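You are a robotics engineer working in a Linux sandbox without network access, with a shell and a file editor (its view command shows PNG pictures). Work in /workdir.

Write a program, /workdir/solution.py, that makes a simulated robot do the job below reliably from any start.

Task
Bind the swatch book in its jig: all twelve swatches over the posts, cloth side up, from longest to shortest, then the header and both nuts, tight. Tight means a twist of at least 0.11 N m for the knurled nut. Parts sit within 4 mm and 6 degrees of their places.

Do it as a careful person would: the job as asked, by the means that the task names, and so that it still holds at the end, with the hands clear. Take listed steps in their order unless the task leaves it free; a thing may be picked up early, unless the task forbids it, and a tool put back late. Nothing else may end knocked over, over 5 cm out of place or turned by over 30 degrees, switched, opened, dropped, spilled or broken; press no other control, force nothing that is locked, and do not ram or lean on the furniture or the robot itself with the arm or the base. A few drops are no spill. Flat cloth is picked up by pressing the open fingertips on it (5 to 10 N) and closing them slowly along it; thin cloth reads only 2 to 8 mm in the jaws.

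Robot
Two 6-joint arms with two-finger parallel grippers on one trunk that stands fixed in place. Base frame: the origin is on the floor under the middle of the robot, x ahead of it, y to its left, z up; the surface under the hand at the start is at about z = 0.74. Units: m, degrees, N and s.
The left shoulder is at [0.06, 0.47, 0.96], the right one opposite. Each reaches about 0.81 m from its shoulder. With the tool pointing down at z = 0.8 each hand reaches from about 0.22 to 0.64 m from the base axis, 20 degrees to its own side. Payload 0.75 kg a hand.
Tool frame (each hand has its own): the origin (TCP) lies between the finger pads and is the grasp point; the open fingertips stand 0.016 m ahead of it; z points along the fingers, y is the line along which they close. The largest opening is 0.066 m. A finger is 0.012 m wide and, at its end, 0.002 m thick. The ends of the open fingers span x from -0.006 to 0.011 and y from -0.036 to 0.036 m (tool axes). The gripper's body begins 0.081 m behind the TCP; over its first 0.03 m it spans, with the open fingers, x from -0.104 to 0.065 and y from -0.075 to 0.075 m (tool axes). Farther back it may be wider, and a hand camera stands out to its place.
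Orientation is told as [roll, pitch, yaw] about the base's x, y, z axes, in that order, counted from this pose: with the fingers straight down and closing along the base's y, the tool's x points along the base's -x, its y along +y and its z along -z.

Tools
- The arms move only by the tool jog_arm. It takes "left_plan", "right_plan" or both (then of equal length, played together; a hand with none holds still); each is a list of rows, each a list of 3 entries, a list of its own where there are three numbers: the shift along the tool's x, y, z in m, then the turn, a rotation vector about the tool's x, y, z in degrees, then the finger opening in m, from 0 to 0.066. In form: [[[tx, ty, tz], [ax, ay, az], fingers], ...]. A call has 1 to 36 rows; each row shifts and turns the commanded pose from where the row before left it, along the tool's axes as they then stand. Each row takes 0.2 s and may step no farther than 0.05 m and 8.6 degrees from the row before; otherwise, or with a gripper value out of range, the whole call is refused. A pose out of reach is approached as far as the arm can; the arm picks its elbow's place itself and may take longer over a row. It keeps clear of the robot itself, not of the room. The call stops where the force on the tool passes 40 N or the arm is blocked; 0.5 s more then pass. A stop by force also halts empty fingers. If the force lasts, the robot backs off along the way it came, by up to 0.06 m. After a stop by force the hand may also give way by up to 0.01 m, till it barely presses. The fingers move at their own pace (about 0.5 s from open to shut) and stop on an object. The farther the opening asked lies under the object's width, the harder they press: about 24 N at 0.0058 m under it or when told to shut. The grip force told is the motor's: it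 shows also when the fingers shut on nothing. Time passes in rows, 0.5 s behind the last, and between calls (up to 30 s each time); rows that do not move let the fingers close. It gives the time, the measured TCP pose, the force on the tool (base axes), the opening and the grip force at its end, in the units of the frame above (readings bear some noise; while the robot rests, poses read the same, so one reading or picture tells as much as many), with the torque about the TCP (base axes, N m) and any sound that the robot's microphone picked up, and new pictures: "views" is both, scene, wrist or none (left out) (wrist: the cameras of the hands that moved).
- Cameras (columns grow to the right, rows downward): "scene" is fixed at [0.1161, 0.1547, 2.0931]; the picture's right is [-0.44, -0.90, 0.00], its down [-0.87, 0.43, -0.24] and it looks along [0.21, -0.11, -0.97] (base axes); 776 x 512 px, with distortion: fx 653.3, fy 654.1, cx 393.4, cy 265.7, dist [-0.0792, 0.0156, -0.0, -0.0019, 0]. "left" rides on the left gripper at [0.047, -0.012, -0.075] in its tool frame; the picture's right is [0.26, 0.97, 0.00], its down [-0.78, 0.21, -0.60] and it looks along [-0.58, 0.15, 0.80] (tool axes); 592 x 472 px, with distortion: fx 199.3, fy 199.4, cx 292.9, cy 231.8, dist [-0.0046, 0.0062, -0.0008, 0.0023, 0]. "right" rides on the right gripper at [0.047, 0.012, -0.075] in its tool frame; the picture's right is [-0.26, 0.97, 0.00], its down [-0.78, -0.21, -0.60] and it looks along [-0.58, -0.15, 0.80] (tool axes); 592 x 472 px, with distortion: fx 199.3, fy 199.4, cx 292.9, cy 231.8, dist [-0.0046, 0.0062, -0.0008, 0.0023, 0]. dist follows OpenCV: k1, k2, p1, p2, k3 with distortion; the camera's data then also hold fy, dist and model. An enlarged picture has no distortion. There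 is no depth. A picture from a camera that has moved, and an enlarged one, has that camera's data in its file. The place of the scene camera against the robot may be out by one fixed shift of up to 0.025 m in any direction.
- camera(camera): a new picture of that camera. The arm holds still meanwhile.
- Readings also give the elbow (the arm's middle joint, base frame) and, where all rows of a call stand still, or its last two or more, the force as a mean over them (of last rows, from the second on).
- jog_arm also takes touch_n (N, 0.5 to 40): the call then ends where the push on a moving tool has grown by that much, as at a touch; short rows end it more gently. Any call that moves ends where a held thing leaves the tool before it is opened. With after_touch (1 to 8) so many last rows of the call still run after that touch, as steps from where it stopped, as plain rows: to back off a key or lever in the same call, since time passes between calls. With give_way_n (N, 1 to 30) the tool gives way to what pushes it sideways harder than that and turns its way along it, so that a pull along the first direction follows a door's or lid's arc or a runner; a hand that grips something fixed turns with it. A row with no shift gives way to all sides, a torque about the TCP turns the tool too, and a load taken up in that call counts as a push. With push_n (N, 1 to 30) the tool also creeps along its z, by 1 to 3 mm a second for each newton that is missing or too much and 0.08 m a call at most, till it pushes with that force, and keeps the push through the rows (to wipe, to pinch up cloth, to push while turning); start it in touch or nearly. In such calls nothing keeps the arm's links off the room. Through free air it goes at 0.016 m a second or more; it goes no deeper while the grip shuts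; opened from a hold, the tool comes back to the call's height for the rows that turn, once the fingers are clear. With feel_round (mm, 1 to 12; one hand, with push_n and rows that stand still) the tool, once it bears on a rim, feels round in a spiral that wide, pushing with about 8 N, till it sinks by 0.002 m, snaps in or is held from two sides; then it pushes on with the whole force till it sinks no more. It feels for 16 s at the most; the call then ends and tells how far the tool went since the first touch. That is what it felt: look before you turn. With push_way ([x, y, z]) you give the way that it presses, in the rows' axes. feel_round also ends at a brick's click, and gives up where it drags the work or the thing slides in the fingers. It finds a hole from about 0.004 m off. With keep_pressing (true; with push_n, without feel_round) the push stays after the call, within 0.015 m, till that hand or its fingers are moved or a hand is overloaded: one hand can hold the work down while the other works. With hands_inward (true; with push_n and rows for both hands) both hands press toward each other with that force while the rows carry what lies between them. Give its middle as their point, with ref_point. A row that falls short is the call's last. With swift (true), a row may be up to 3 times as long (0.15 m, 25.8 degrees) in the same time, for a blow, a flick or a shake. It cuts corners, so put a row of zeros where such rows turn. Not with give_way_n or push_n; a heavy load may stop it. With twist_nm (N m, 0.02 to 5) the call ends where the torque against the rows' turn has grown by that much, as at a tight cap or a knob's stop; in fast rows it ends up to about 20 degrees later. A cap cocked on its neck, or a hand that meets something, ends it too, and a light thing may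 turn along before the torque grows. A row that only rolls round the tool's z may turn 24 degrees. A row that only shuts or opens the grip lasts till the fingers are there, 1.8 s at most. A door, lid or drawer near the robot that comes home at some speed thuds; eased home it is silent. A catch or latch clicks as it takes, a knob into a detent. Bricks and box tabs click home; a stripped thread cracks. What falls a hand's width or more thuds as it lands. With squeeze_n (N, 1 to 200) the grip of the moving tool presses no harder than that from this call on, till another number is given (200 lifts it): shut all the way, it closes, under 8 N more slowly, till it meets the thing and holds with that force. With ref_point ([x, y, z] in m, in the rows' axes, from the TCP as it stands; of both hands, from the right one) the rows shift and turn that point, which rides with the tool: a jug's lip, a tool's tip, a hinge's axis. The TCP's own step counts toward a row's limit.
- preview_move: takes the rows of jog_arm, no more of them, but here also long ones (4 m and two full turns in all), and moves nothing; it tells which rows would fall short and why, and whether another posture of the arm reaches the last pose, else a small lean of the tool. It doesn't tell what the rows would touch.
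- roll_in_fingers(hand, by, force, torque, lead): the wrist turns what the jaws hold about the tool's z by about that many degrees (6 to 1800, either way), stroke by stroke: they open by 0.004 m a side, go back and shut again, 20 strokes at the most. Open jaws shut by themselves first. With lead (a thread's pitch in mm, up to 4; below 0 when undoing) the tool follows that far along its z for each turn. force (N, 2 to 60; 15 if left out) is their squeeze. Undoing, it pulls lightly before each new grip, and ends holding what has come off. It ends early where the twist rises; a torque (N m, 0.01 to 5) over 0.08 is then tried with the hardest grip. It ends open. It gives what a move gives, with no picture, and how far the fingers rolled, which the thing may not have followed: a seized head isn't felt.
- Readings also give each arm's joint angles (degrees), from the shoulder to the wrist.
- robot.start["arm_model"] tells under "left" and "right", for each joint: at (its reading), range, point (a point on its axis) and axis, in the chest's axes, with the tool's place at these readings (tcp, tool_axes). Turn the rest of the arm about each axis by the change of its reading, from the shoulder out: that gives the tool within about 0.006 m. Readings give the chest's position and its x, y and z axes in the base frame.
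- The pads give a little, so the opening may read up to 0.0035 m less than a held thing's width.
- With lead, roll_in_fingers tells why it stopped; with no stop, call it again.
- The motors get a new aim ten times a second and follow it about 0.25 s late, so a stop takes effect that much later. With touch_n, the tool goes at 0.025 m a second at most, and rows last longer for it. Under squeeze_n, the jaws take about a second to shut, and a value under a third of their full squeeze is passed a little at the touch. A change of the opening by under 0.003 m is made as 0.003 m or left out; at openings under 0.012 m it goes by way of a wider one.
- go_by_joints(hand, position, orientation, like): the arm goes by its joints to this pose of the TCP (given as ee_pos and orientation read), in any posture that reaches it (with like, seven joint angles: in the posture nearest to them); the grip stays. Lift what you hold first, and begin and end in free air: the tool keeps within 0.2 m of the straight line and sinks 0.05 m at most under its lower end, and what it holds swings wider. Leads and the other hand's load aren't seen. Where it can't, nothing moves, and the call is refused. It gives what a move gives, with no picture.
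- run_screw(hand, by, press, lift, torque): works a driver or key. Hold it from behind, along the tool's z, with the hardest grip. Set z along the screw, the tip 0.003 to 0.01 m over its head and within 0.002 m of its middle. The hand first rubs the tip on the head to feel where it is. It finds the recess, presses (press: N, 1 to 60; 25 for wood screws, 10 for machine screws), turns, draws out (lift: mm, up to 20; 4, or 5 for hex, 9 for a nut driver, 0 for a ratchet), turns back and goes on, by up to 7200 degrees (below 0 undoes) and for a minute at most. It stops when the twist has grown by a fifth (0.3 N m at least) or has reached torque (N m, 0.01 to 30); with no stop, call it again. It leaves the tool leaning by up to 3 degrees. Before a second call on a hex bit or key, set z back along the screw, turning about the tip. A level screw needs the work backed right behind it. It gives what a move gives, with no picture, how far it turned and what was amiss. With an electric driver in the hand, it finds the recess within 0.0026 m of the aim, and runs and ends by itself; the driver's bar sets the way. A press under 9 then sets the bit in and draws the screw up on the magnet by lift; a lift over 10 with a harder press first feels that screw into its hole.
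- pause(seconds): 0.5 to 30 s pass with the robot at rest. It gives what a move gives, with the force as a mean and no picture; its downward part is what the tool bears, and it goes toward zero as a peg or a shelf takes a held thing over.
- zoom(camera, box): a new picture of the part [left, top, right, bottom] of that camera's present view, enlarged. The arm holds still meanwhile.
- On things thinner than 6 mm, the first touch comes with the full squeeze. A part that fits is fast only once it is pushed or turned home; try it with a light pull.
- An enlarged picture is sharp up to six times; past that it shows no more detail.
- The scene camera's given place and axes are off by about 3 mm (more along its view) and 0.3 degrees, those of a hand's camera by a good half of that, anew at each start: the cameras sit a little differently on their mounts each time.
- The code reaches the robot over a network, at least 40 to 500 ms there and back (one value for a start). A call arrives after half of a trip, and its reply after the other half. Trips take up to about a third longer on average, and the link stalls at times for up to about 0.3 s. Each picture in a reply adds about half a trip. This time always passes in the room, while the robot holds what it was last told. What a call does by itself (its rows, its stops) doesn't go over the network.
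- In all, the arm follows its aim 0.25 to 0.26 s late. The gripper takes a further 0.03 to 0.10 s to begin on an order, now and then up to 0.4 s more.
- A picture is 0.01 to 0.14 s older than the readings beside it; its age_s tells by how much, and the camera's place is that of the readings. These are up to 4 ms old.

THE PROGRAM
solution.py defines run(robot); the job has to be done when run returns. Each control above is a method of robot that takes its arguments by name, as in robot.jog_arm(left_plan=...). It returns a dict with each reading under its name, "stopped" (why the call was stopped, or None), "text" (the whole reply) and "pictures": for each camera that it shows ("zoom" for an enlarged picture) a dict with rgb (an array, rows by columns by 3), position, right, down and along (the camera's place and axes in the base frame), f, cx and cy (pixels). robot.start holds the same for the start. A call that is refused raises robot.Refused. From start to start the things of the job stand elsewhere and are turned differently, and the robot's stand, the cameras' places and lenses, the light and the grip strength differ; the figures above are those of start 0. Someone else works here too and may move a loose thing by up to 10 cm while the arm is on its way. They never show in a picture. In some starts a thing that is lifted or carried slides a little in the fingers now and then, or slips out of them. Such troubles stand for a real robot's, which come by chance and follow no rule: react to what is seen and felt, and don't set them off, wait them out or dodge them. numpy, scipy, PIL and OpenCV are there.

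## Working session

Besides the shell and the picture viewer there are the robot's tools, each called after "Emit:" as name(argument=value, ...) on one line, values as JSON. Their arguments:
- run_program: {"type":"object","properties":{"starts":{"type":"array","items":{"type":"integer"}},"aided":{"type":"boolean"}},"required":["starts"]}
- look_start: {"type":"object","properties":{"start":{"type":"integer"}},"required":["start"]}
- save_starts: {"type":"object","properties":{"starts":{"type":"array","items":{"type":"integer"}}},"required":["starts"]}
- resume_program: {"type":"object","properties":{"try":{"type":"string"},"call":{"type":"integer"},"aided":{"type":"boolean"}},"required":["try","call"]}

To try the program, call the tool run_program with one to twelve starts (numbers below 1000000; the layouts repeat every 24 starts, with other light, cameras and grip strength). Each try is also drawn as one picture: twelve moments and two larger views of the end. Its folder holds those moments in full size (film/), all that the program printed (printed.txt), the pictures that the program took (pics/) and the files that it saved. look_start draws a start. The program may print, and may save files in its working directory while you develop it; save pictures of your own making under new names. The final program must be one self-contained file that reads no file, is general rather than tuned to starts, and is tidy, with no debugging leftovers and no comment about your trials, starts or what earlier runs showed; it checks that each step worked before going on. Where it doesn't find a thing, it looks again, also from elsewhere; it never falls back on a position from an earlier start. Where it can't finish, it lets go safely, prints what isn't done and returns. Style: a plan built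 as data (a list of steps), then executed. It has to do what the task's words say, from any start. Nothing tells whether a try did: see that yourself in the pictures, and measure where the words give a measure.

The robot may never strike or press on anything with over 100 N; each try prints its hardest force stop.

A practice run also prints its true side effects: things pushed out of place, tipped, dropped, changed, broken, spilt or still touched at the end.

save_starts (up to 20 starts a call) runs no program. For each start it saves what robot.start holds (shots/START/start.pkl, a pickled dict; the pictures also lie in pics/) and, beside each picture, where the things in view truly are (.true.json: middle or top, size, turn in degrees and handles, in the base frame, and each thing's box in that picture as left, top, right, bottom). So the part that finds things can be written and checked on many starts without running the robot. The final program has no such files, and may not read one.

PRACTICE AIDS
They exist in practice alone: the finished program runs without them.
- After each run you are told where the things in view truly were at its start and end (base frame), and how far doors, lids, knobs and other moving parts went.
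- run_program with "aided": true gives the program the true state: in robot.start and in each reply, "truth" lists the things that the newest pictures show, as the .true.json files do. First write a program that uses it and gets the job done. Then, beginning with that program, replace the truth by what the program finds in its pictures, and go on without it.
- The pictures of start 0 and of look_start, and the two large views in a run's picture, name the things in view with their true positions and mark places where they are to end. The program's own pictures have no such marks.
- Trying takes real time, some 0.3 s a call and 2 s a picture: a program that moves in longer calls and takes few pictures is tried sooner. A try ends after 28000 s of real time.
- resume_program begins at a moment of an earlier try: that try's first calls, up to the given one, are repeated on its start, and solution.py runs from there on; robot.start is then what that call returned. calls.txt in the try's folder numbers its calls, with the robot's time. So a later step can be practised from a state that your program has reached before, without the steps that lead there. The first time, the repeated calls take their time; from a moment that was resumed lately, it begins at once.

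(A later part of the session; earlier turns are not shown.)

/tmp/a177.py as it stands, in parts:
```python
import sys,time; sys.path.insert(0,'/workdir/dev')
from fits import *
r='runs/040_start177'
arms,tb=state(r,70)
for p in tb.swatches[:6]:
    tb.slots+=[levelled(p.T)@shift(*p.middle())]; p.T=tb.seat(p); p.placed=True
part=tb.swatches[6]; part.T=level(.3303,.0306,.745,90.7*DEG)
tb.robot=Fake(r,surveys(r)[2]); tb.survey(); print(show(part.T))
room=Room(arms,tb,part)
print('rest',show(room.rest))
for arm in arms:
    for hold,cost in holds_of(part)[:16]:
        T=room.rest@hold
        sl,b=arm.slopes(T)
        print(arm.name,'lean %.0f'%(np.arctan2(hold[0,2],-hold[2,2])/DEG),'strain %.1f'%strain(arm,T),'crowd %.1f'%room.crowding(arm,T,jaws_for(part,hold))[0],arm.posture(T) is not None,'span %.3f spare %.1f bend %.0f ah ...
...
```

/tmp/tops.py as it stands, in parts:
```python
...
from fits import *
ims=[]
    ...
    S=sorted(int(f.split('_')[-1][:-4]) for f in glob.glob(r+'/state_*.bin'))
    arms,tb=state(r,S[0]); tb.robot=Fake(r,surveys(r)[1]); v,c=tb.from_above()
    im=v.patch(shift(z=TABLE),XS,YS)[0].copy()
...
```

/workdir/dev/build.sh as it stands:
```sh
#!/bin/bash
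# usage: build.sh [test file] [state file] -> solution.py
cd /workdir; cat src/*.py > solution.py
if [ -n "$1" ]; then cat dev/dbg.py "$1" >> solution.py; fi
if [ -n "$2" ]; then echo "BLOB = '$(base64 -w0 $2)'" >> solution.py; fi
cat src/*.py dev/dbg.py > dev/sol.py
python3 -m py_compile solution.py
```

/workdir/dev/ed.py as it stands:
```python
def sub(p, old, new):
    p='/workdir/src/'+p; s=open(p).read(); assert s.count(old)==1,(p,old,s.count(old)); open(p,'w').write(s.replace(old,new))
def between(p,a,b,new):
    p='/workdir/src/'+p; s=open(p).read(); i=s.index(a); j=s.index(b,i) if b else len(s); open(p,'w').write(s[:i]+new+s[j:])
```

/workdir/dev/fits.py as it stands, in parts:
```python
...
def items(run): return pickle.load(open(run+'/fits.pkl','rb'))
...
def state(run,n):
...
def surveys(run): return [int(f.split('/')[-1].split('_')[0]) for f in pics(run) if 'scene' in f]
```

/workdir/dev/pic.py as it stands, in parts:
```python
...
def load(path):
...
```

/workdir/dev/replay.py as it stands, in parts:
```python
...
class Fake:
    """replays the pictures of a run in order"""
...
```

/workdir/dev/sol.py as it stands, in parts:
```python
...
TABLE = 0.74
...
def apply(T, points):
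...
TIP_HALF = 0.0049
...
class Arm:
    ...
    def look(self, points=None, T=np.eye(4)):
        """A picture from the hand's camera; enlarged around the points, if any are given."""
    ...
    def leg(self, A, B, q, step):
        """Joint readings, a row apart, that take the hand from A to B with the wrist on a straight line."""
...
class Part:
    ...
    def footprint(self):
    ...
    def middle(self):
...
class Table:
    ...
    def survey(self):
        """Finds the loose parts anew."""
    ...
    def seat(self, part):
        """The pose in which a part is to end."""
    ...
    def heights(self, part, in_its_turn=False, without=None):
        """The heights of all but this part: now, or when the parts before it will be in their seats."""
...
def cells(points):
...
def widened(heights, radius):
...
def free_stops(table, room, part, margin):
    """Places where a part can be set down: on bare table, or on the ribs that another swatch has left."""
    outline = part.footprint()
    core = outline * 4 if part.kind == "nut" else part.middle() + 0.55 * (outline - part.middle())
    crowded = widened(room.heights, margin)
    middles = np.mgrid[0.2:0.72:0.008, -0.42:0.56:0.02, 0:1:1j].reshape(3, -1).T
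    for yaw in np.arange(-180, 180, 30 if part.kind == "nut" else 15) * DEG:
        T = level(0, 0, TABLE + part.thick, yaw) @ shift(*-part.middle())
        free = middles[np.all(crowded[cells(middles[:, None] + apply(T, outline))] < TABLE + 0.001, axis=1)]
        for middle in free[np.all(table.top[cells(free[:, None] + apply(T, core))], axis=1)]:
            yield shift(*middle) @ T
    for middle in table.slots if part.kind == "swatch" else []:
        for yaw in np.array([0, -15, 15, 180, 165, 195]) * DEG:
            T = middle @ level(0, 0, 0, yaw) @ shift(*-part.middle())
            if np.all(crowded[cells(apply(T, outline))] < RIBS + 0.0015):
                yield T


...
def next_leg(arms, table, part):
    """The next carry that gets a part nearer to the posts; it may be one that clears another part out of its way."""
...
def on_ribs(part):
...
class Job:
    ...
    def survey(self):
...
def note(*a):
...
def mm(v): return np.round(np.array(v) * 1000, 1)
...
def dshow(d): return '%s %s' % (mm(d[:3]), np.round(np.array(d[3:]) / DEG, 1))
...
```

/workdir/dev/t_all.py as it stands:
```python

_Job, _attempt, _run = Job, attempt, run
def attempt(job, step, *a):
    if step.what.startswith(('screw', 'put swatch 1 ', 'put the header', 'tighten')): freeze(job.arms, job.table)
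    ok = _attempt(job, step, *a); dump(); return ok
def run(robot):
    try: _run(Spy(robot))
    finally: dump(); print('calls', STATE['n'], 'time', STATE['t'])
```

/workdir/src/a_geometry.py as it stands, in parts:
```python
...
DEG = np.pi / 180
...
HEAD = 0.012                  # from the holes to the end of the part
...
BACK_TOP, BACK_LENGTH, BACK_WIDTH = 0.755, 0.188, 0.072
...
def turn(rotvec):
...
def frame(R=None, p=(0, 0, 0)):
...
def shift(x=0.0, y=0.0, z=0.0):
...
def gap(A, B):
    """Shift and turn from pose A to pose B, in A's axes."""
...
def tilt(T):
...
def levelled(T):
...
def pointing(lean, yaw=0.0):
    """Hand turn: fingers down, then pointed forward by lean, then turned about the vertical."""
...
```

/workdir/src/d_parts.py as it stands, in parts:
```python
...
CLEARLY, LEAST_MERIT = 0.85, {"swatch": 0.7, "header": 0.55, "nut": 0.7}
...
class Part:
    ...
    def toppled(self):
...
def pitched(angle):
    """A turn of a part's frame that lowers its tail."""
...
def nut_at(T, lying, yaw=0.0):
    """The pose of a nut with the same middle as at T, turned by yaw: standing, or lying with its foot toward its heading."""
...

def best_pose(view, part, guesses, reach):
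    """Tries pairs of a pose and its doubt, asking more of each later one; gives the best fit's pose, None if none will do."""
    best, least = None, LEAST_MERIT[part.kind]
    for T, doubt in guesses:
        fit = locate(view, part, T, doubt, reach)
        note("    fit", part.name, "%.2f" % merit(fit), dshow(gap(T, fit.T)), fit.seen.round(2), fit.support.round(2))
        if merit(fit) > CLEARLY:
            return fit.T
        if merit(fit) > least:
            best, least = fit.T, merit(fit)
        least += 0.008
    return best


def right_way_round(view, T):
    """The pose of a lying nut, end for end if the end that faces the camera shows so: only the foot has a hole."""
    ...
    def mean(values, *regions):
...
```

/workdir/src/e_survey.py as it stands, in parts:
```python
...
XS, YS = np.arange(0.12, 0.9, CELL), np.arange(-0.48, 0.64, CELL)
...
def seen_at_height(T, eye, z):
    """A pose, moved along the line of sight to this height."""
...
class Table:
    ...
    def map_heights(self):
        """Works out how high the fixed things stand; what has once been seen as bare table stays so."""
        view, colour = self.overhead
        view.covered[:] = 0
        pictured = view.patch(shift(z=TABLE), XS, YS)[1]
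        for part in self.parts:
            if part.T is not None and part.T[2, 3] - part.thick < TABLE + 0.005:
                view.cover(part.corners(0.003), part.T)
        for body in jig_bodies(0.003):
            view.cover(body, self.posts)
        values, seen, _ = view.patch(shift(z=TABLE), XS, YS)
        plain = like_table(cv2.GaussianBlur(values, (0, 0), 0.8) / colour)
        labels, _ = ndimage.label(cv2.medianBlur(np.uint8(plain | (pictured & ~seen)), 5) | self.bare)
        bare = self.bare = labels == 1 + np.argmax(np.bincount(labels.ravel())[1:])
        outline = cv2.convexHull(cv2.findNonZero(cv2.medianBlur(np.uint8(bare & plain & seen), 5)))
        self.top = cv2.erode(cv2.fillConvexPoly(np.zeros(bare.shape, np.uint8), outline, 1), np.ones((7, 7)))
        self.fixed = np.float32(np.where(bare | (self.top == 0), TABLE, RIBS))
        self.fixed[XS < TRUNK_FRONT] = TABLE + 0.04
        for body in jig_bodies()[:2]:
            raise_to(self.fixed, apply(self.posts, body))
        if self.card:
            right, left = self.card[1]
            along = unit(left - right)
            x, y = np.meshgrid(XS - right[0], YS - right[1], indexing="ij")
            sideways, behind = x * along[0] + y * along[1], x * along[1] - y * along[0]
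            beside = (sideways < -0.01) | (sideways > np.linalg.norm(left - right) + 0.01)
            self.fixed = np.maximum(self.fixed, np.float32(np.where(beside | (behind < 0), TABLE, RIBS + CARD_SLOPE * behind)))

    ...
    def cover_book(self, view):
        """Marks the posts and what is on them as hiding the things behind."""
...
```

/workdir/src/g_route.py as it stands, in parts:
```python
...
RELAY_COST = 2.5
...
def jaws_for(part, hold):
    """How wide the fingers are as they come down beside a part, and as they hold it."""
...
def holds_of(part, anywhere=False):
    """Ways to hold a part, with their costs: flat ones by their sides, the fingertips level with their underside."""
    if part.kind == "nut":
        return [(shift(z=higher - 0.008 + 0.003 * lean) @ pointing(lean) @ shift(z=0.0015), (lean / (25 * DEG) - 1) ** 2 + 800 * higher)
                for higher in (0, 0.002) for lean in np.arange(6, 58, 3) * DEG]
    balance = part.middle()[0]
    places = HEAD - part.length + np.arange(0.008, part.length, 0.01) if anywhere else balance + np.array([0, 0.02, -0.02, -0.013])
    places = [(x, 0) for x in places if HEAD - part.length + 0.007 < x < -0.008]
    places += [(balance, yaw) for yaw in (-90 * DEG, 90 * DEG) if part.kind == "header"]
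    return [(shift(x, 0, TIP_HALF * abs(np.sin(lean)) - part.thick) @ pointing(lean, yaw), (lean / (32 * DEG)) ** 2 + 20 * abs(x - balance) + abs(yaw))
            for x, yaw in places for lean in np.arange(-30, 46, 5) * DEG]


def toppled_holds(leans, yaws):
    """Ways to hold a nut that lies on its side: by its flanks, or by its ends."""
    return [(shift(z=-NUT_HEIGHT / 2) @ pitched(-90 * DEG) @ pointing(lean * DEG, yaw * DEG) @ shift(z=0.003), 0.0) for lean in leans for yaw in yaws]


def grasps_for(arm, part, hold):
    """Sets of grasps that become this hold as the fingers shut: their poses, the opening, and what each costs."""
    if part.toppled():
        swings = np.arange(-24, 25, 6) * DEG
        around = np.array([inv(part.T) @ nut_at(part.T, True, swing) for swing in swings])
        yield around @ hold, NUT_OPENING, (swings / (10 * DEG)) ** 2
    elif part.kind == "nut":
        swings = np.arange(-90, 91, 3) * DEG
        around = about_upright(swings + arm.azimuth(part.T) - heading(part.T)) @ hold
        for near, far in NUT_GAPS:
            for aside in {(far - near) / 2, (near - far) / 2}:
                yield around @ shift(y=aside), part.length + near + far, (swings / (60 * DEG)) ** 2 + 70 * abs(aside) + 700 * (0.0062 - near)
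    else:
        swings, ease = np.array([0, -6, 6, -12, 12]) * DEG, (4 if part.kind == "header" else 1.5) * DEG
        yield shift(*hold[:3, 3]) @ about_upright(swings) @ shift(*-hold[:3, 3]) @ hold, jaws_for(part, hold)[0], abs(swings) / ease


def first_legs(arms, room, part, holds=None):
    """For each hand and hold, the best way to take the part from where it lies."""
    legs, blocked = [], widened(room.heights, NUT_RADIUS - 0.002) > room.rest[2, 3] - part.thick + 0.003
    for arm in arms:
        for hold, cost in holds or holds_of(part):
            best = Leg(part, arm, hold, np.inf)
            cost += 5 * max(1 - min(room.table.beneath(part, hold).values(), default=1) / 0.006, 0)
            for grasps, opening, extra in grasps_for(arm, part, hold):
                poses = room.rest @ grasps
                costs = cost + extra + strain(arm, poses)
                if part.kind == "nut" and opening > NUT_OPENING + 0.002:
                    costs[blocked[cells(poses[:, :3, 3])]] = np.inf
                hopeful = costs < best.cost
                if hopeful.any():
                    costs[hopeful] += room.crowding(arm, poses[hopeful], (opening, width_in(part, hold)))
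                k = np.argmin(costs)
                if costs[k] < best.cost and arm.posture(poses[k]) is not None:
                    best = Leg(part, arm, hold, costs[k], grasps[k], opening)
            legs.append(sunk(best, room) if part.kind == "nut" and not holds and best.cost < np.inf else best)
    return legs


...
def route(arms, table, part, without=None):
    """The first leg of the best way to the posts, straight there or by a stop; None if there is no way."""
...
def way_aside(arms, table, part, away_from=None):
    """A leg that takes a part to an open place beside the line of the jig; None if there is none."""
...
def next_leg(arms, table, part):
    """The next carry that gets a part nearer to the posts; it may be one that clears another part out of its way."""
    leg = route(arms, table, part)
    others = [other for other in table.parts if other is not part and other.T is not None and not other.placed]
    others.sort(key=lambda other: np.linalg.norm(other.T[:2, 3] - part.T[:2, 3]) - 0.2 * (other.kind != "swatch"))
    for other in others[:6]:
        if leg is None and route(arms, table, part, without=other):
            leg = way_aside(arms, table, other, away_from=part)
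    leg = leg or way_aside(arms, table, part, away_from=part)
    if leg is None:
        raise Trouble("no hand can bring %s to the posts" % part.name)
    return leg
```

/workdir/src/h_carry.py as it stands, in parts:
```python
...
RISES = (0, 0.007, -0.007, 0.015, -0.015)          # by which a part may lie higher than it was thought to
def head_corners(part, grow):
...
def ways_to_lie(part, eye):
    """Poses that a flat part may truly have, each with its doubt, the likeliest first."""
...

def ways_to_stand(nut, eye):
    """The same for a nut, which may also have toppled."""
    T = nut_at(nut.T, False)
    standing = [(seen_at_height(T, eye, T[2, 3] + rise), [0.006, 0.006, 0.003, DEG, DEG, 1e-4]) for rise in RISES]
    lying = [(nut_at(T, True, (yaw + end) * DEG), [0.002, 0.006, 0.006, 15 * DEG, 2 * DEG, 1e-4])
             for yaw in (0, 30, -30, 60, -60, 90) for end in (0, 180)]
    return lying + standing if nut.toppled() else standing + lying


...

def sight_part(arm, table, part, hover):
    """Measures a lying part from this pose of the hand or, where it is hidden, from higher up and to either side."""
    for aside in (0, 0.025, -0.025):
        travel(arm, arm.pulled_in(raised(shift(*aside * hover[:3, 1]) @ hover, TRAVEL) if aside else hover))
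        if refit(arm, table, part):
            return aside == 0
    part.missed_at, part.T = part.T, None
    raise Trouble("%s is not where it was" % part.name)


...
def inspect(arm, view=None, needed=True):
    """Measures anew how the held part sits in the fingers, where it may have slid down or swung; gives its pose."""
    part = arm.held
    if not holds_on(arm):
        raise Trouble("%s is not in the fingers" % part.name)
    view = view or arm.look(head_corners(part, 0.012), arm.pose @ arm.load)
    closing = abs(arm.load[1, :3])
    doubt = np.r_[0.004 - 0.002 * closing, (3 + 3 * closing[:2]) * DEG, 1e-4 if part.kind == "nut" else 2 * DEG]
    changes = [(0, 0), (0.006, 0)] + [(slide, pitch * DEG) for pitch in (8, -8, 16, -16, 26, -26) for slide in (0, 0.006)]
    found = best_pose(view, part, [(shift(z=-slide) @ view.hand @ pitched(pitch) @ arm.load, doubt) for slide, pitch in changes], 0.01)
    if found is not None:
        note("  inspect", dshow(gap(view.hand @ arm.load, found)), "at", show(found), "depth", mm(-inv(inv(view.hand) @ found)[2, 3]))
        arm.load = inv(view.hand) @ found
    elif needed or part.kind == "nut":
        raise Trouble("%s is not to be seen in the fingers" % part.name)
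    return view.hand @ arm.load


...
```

```bash
cd /workdir; PYTHONPATH=dev python3 - <<'E'
from ed import *
# floor beyond the near edge
sub('e_survey.py','''        labels, _ = ndimage.label(cv2.medianBlur(np.uint8(plain | (pictured & ~seen)), 5) | self.bare)
''','''        rise = ndimage.gaussian_filter1d((plain & seen).mean(1), 4, order=1)
        plain[:np.argmax(rise * (XS < self.posts[0, 3] - BACK_LENGTH))] = False          # the floor may look like the table
        labels, _ = ndimage.label(cv2.medianBlur(np.uint8(plain | (pictured & ~seen)), 5) | self.bare)
''')
# a change of a nut's posture has to show clearly
sub('d_parts.py','''def best_pose(view, part, guesses, reach):''','''def best_pose(view, part, guesses, reach, least=None):''')
sub('d_parts.py','''    best, least = None, LEAST_MERIT[part.kind]
''','''    best, least = None, least or LEAST_MERIT[part.kind]
''')
between('h_carry.py','def ways_to_stand(','def sight_part(','''def ways_to_stand(nut, eye, lying):
    """The same for a nut, upright or lying on its side."""
    T = nut_at(nut.T, False)
    if lying:
        return [(nut_at(T, True, (yaw + end) * DEG), [0.002, 0.006, 0.006, 15 * DEG, 2 * DEG, 1e-4])
                for yaw in (0, 30, -30, 60, -60, 90) for end in (0, 180)]
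    return [(seen_at_height(T, eye, T[2, 3] + rise), [0.006, 0.006, 0.003, DEG, DEG, 1e-4]) for rise in RISES]


def refit(arm, table, part):
    """Measures a loose part with the hand's camera; tells whether it is about where it was. A nut may have toppled."""
    view, nut = arm.look(head_corners(part, 0.012), part.T), part.kind == "nut"
    eye = view.T[:3, 3]
    if nut:
        table.cover_book(view)
    found = best_pose(view, part, ways_to_stand(part, eye, part.toppled()) if nut else ways_to_lie(part, eye), 0.012)
    if nut and found is None:
        found = best_pose(view, part, ways_to_stand(part, eye, not part.toppled()), 0.012, CLEARLY)
    note("  refit", part.name, found is not None and dshow(gap(part.T, found)))
    if found is not None:
        part.T = found if tilt(found) > (45 if nut else 2.5) * DEG else levelled(found)
        if part.toppled():
            part.T = right_way_round(view, found)
    return found is not None


''')
# swung holds stay swung
between('g_route.py','''    places = [(x, 0) for x in places if''','def toppled_holds(','''    places = [(x, 0, 0) for x in places if HEAD - part.length + 0.007 < x < -0.008]
    places += [(balance, side, swing) for side in ((0, -90, 90) if part.kind == "header" else (0,))
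               for swing in ((-12, -6, 6, 12) if anywhere else (0,)) if side or swing]
    return [(shift(x, 0, TIP_HALF * abs(np.sin(lean)) - part.thick) @ pointing(lean, (side + swing) * DEG),
             (lean / (32 * DEG)) ** 2 + 20 * abs(x - balance) + abs(side) / 60 + abs(swing) / 2.5)
            for x, side, swing in places for lean in np.arange(-30, 46, 5) * DEG]


''')
between('g_route.py','''        swings, ease = np.array([0, -6, 6, -12, 12])''','def first_legs(','''        yield hold[None], jaws_for(part, hold)[0], 0.0


''')
sub('h_carry.py','''    found = best_pose(view, part, [(shift(z=-slide) @ view.hand @ pitched(pitch) @ arm.load, doubt) for slide, pitch in changes], 0.01)
''','''    guesses = [shift(z=-slide) @ view.hand @ pitched(pitch) @ arm.load for slide, pitch in changes]
    if part.kind != "nut":
        guesses += [view.hand @ frame(turn(arm.load[:3, 2] * swing * DEG)) @ arm.load for swing in (6, -6, 12, -12)]
    found = best_pose(view, part, [(T, doubt) for T in guesses], 0.01)
''')
between('g_route.py','''    for other in others[:6]:
        if leg is None and route''','''    leg = leg or way_aside(arms, table, part, away_from=part)''','''    limit = np.inf if leg is None else leg.cost - 3 * RELAY_COST
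    for other in others[:6] if limit > 0 else []:
        freed = route(arms, table, part, without=other)
        clearing = way_aside(arms, table, other, away_from=part) if freed and freed.cost < limit else None
        if clearing and freed.cost + clearing.cost / 2 < limit:
            return clearing
''')
E
dev/build.sh dev/t_all.py; python3 /tmp/tops.py; python3 /tmp/a177.py | head -12 ; sed -n '/^def holds_of/,/^def toppled/p' src/g_route.py; grep -n "def pointing" -A4 src/a_geometry.py
```

```text
[330.3  30.7 745. ] yaw 90.7 tilt [ 0. -0.]
rest [330.3  30.7 745. ] yaw 90.7 tilt [ 0. -0.]
left lean -30 strain 0.0 crowd 0.0 True span 0.459 spare 27.9 bend 26 ahead 0.071
left lean -25 strain 0.0 crowd 0.0 True span 0.473 spare 27.0 bend 30 ahead 0.071
left lean -20 strain 0.0 crowd 0.0 True span 0.487 spare 25.7 bend 36 ahead 0.071
left lean -15 strain 0.0 crowd 0.0 True span 0.502 spare 24.0 bend 42 ahead 0.071
left lean -10 strain 0.0 crowd 0.0 True span 0.518 spare 21.7 bend 49 ahead 0.072
left lean -5 strain 0.0 crowd 0.0 True span 0.534 spare 18.9 bend 57 ahead 0.072
left lean 0 strain 0.0 crowd 0.0 True span 0.550 spare 15.5 bend 65 ahead 0.072
left lean 5 strain 0.2 crowd 0.0 True span 0.567 spare 11.4 bend 73 ahead 0.072
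left lean 10 strain 0.7 crowd 0.0 True span 0.584 spare 6.2 bend 83 ahead 0.072
left lean 15 strain inf crowd 0.0 False span 0.600 spare -1.8 bend 95 ahead 0.072
def holds_of(part, anywhere=False):
    """Ways to hold a part, with their costs: flat ones by their sides, the fingertips level with their underside."""
    if part.kind == "nut":
        return [(shift(z=higher - 0.008 + 0.003 * lean) @ pointing(lean) @ shift(z=0.0015), (lean / (25 * DEG) - 1) ** 2 + 800 * higher)
                for higher in (0, 0.002) for lean in np.arange(6, 58, 3) * DEG]
    balance = part.middle()[0]
    places = HEAD - part.length + np.arange(0.008, part.length, 0.01) if anywhere else balance + np.array([0, 0.02, -0.02, -0.013])
    places = [(x, 0, 0) for x in places if HEAD - part.length + 0.007 < x < -0.008]
    places += [(balance, side, swing) for side in ((0, -90, 90) if part.kind == "header" else (0,))
               for swing in ((-12, -6, 6, 12) if anywhere else (0,)) if side or swing]
    return [(shift(x, 0, TIP_HALF * abs(np.sin(lean)) - part.thick) @ pointing(lean, (side + swing) * DEG),
             (lean / (32 * DEG)) ** 2 + 20 * abs(x - balance) + abs(side) / 60 + abs(swing) / 2.5)
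            for x, side, swing in places for lean in np.arange(-30, 46, 5) * DEG]


def toppled_holds(leans, yaws):
115:def pointing(lean, yaw=0.0):
116-    """Hand turn: fingers down, then pointed forward by lean, then turned about the vertical."""
117-    return frame(turn((0, 0, yaw)) @ turn((0, -lean, 0)) @ DOWN)
118-
119-
```

```bash
cd /workdir; PYTHONPATH=dev python3 - <<'E'
from ed import *
between('e_survey.py','''        rise = ndimage.gaussian_filter1d((plain''','''        labels, _ = ndimage.label(cv2.medianBlur''','''        rise = ndimage.gaussian_filter1d((plain & seen).mean(1), 4, order=1) * (XS < self.posts[0, 3] - BACK_LENGTH)
        plain[:np.argmax(rise * (rise > 0.03))] = False          # short of the table's edge, the floor may look like it
''')
E
dev/build.sh dev/t_all.py; sed -i 's/tb.robot=Fake(r,surveys(r)\[1\]); v,c=tb.from_above()/tb.bare[:]=False\n    for k in (0,1): tb.robot=Fake(r,surveys(r)[k]); tb.survey()\n    v,c=tb.overhead/' /tmp/tops.py; time python3 /tmp/tops.py >/dev/null; python3 /tmp/plans.py 038_start130 040_start167 038_start129
```

```text
038_129 L9 9r:c4.5/l45/x-28/e12/s0/1s
038_130 L10  1:NONE  3:NONE
040_167 L23 9r:c3.9/l40/x-38/e14/s0/1s
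real	3m19.946s
user	3m17.786s
sys	0m5.293s
```

View /tmp/m.png

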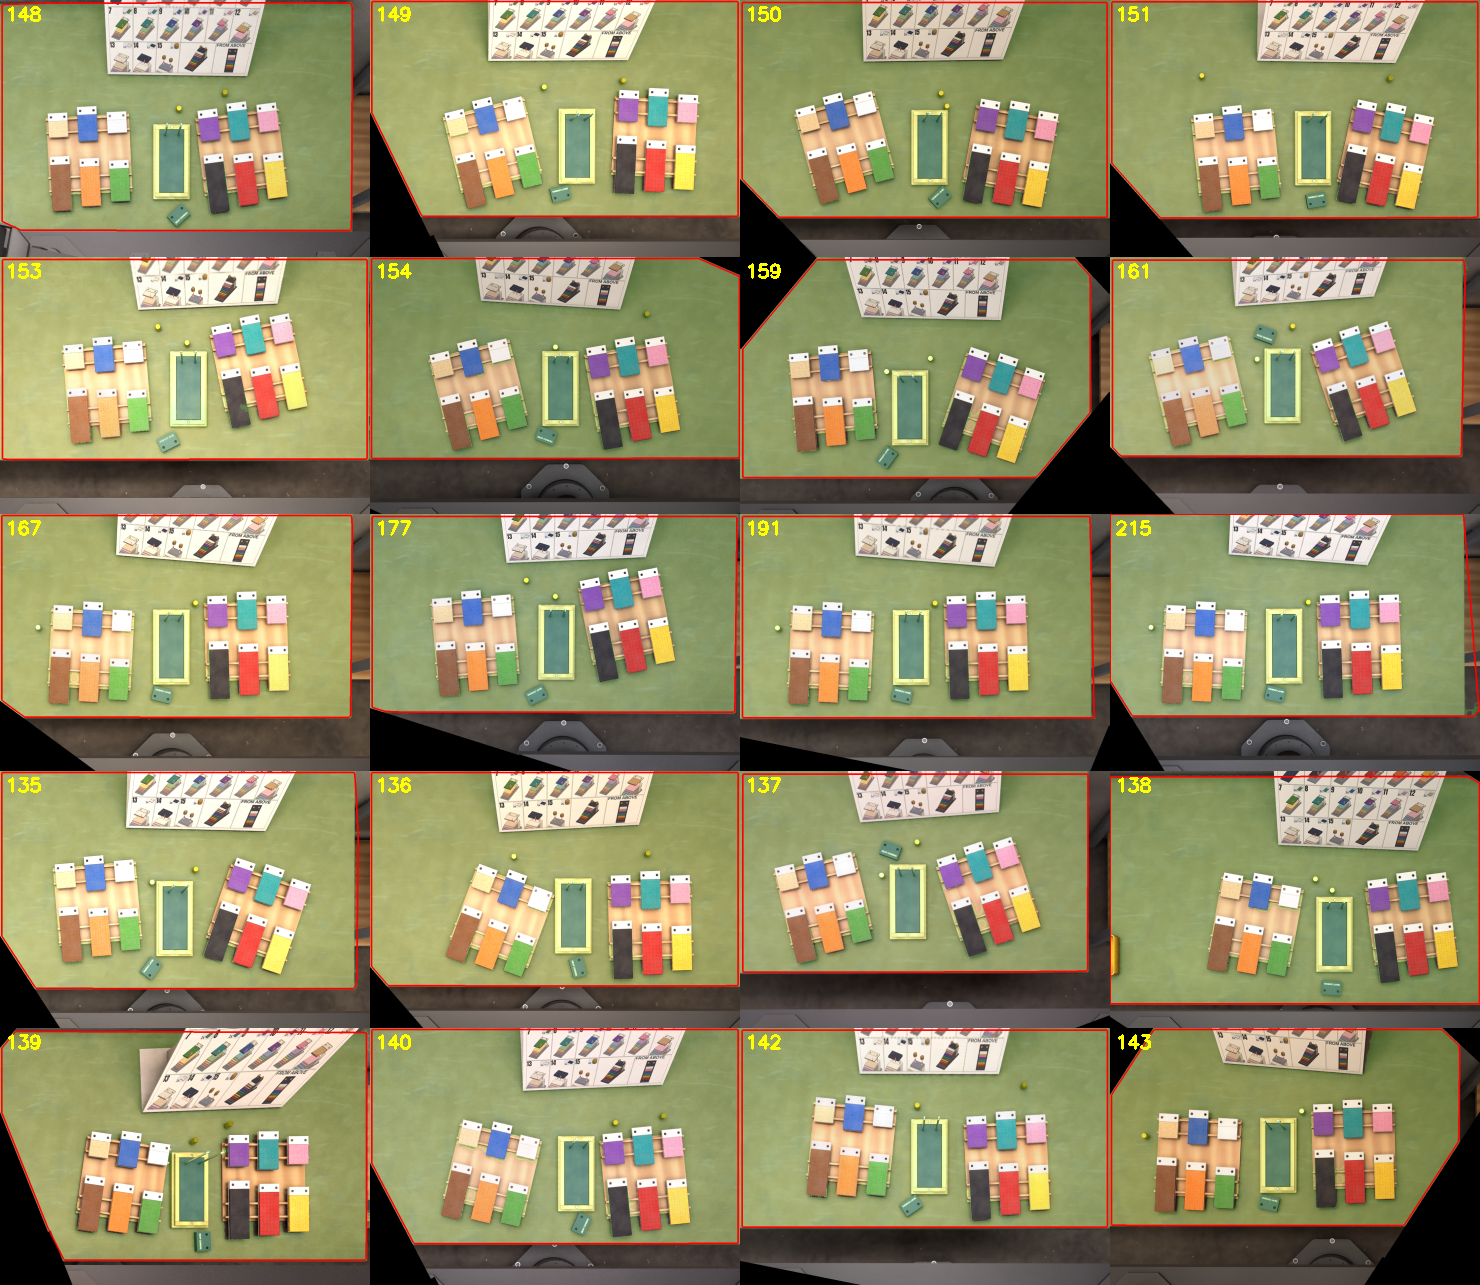

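```bash
cd /workdir; PYTHONPATH=dev python3 - <<'E'
from ed import *
sub('g_route.py','-0.42:0.56:0.02','-0.38:0.56:0.02')
E
dev/build.sh dev/t_all.py; grep -n "truth" dev/dbg.py src/*.py; cat dev/judge.py | head -40
cat > /tmp/mc.py <<'E'
"""Monte Carlo: the part that is due gets moved by up to 10 cm onto free table; is there still a way?"""
import sys,time; sys.path.insert(0,'/workdir/dev')
from fits import *
import sol, copy
def one(r):
    rng=np.random.default_rng(int(r.split('start')[1]))
    S=sorted(int(f.split('_')[-1][:-4]) for f in glob.glob(r+'/state_*.bin'))
    arms,tb=state(r,S[0]); out=[]; n=0
    if not hasattr(tb,'overhead') or True:
        keep={p:p.T for p in tb.parts}; tb.bare[:]=False
        tb.robot=Fake(r,surveys(r)[1]); tb.survey()
        for p,T in keep.items(): p.T=T
    def shake(part,count):
        nonlocal n
        T0=part.T; H=widened(tb.heights(part),0.003)
        for _ in range(count):
            for _ in range(60):
                a=rng.uniform(0,2*np.pi); T=shift(*rng.uniform(.03,.1)*np.array([np.cos(a),np.sin(a)]))@T0
                c=cells(apply(T,part.footprint()))
                if np.all(H[c]<TABLE+.001) and np.all(tb.top[c]): break
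            else: break
            part.T=T; n+=1
            try: leg=route(arms,tb,part) or next_leg(arms,tb,part)
            except Trouble: leg=None
            if leg is None or leg.cost>12: out.append('%s %s -> %s %s'%(part.name,mm(T0[:2,3]),mm(T[:2,3]),'NONE' if leg is None else '%.0f'%leg.cost))
        part.T=T0
    for part in tb.parts:
        for k in range(5):
            if part.T[2,3]-part.thick<TABLE+.003: shake(part,1 if part.kind=='swatch' else 3 if part.kind=='header' else 6)
            try: leg=next_leg(arms,tb,part)
            except Trouble: out.append(part.name+' NO WAY'); break
            if on_ribs(leg.part): tb.slots+=[levelled(leg.part.T)@shift(*leg.part.middle())]
            if leg.stop is None: break
            leg.part.T=leg.stop
        part.T=tb.seat(part); part.placed=True
    return '%s L%d n=%d posts %s\n   %s'%(r[5:],int(r.split('start')[1])%24,n,mm(tb.posts[:2,3]),'\n   '.join(out))
if __name__=='__main__':
    cv2.setNumThreads(1)
    for r in sorted(sum((glob.glob('runs/'+g) for g in sys.argv[1:]),[])): print(one(r),flush=True)
E
cp dev/sol.py /tmp/sol_keep.py; (nice -n 19 python3 /tmp/mc.py '038_*' '039_*' > /tmp/mc.out 2>&1 &) ; sleep 5
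```

```text
dev/dbg.py:8:        s._r = robot; s.start = robot.start; s.Refused = robot.Refused; s.truth = robot.start.get('truth')
dev/dbg.py:14:            if r.get('truth'): s.truth = r['truth']
dev/dbg.py:57:    L = [t for t in (getattr(arm.robot, 'truth', None) or []) if t['name'].startswith('knurled')]
"""true end state of aided runs, from the last scene picture's truth"""
import sys, glob, pickle, numpy as np
for r in sorted(sum((glob.glob('/workdir/runs/'+g) for g in sys.argv[1:]),[])):
    log=pickle.load(open(r+'/log.pkl','rb'))
    tr=[l for l in log if l[1]=='camera' and l[2]['camera']=='scene'][-1][3].get('truth') or []
    flat=sorted([t for t in tr if 'swatch' in t['name'] or 'header' in t['name']],key=lambda t:-t['size'][1])
    def head(t):
        a=np.radians(t['yaw']+90); return np.array(t['centre'][:2])+(t['size'][1]/2-0.012)*np.array([np.cos(a),np.sin(a)])
    H=np.median([head(t) for t in flat[:4]],axis=0)
    bad=[t['name'] for i,t in enumerate(flat) if np.linalg.norm(head(t)-H)>0.003 or abs(t['foot_top_z'][0]-0.7548-0.005*i)>0.002 or t['tilt']>2]
    notes=open(r+'/notes.txt').read()
    print(r.split('/')[-1],len(flat),'BAD' if bad or len(flat)!=13 else 'ok',bad,[t['foot_top_z'][0] for t in tr if 'nut' in t['name']],'troubles',notes.count('!!!!'),'t',log[-1][3].get('time'))
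```

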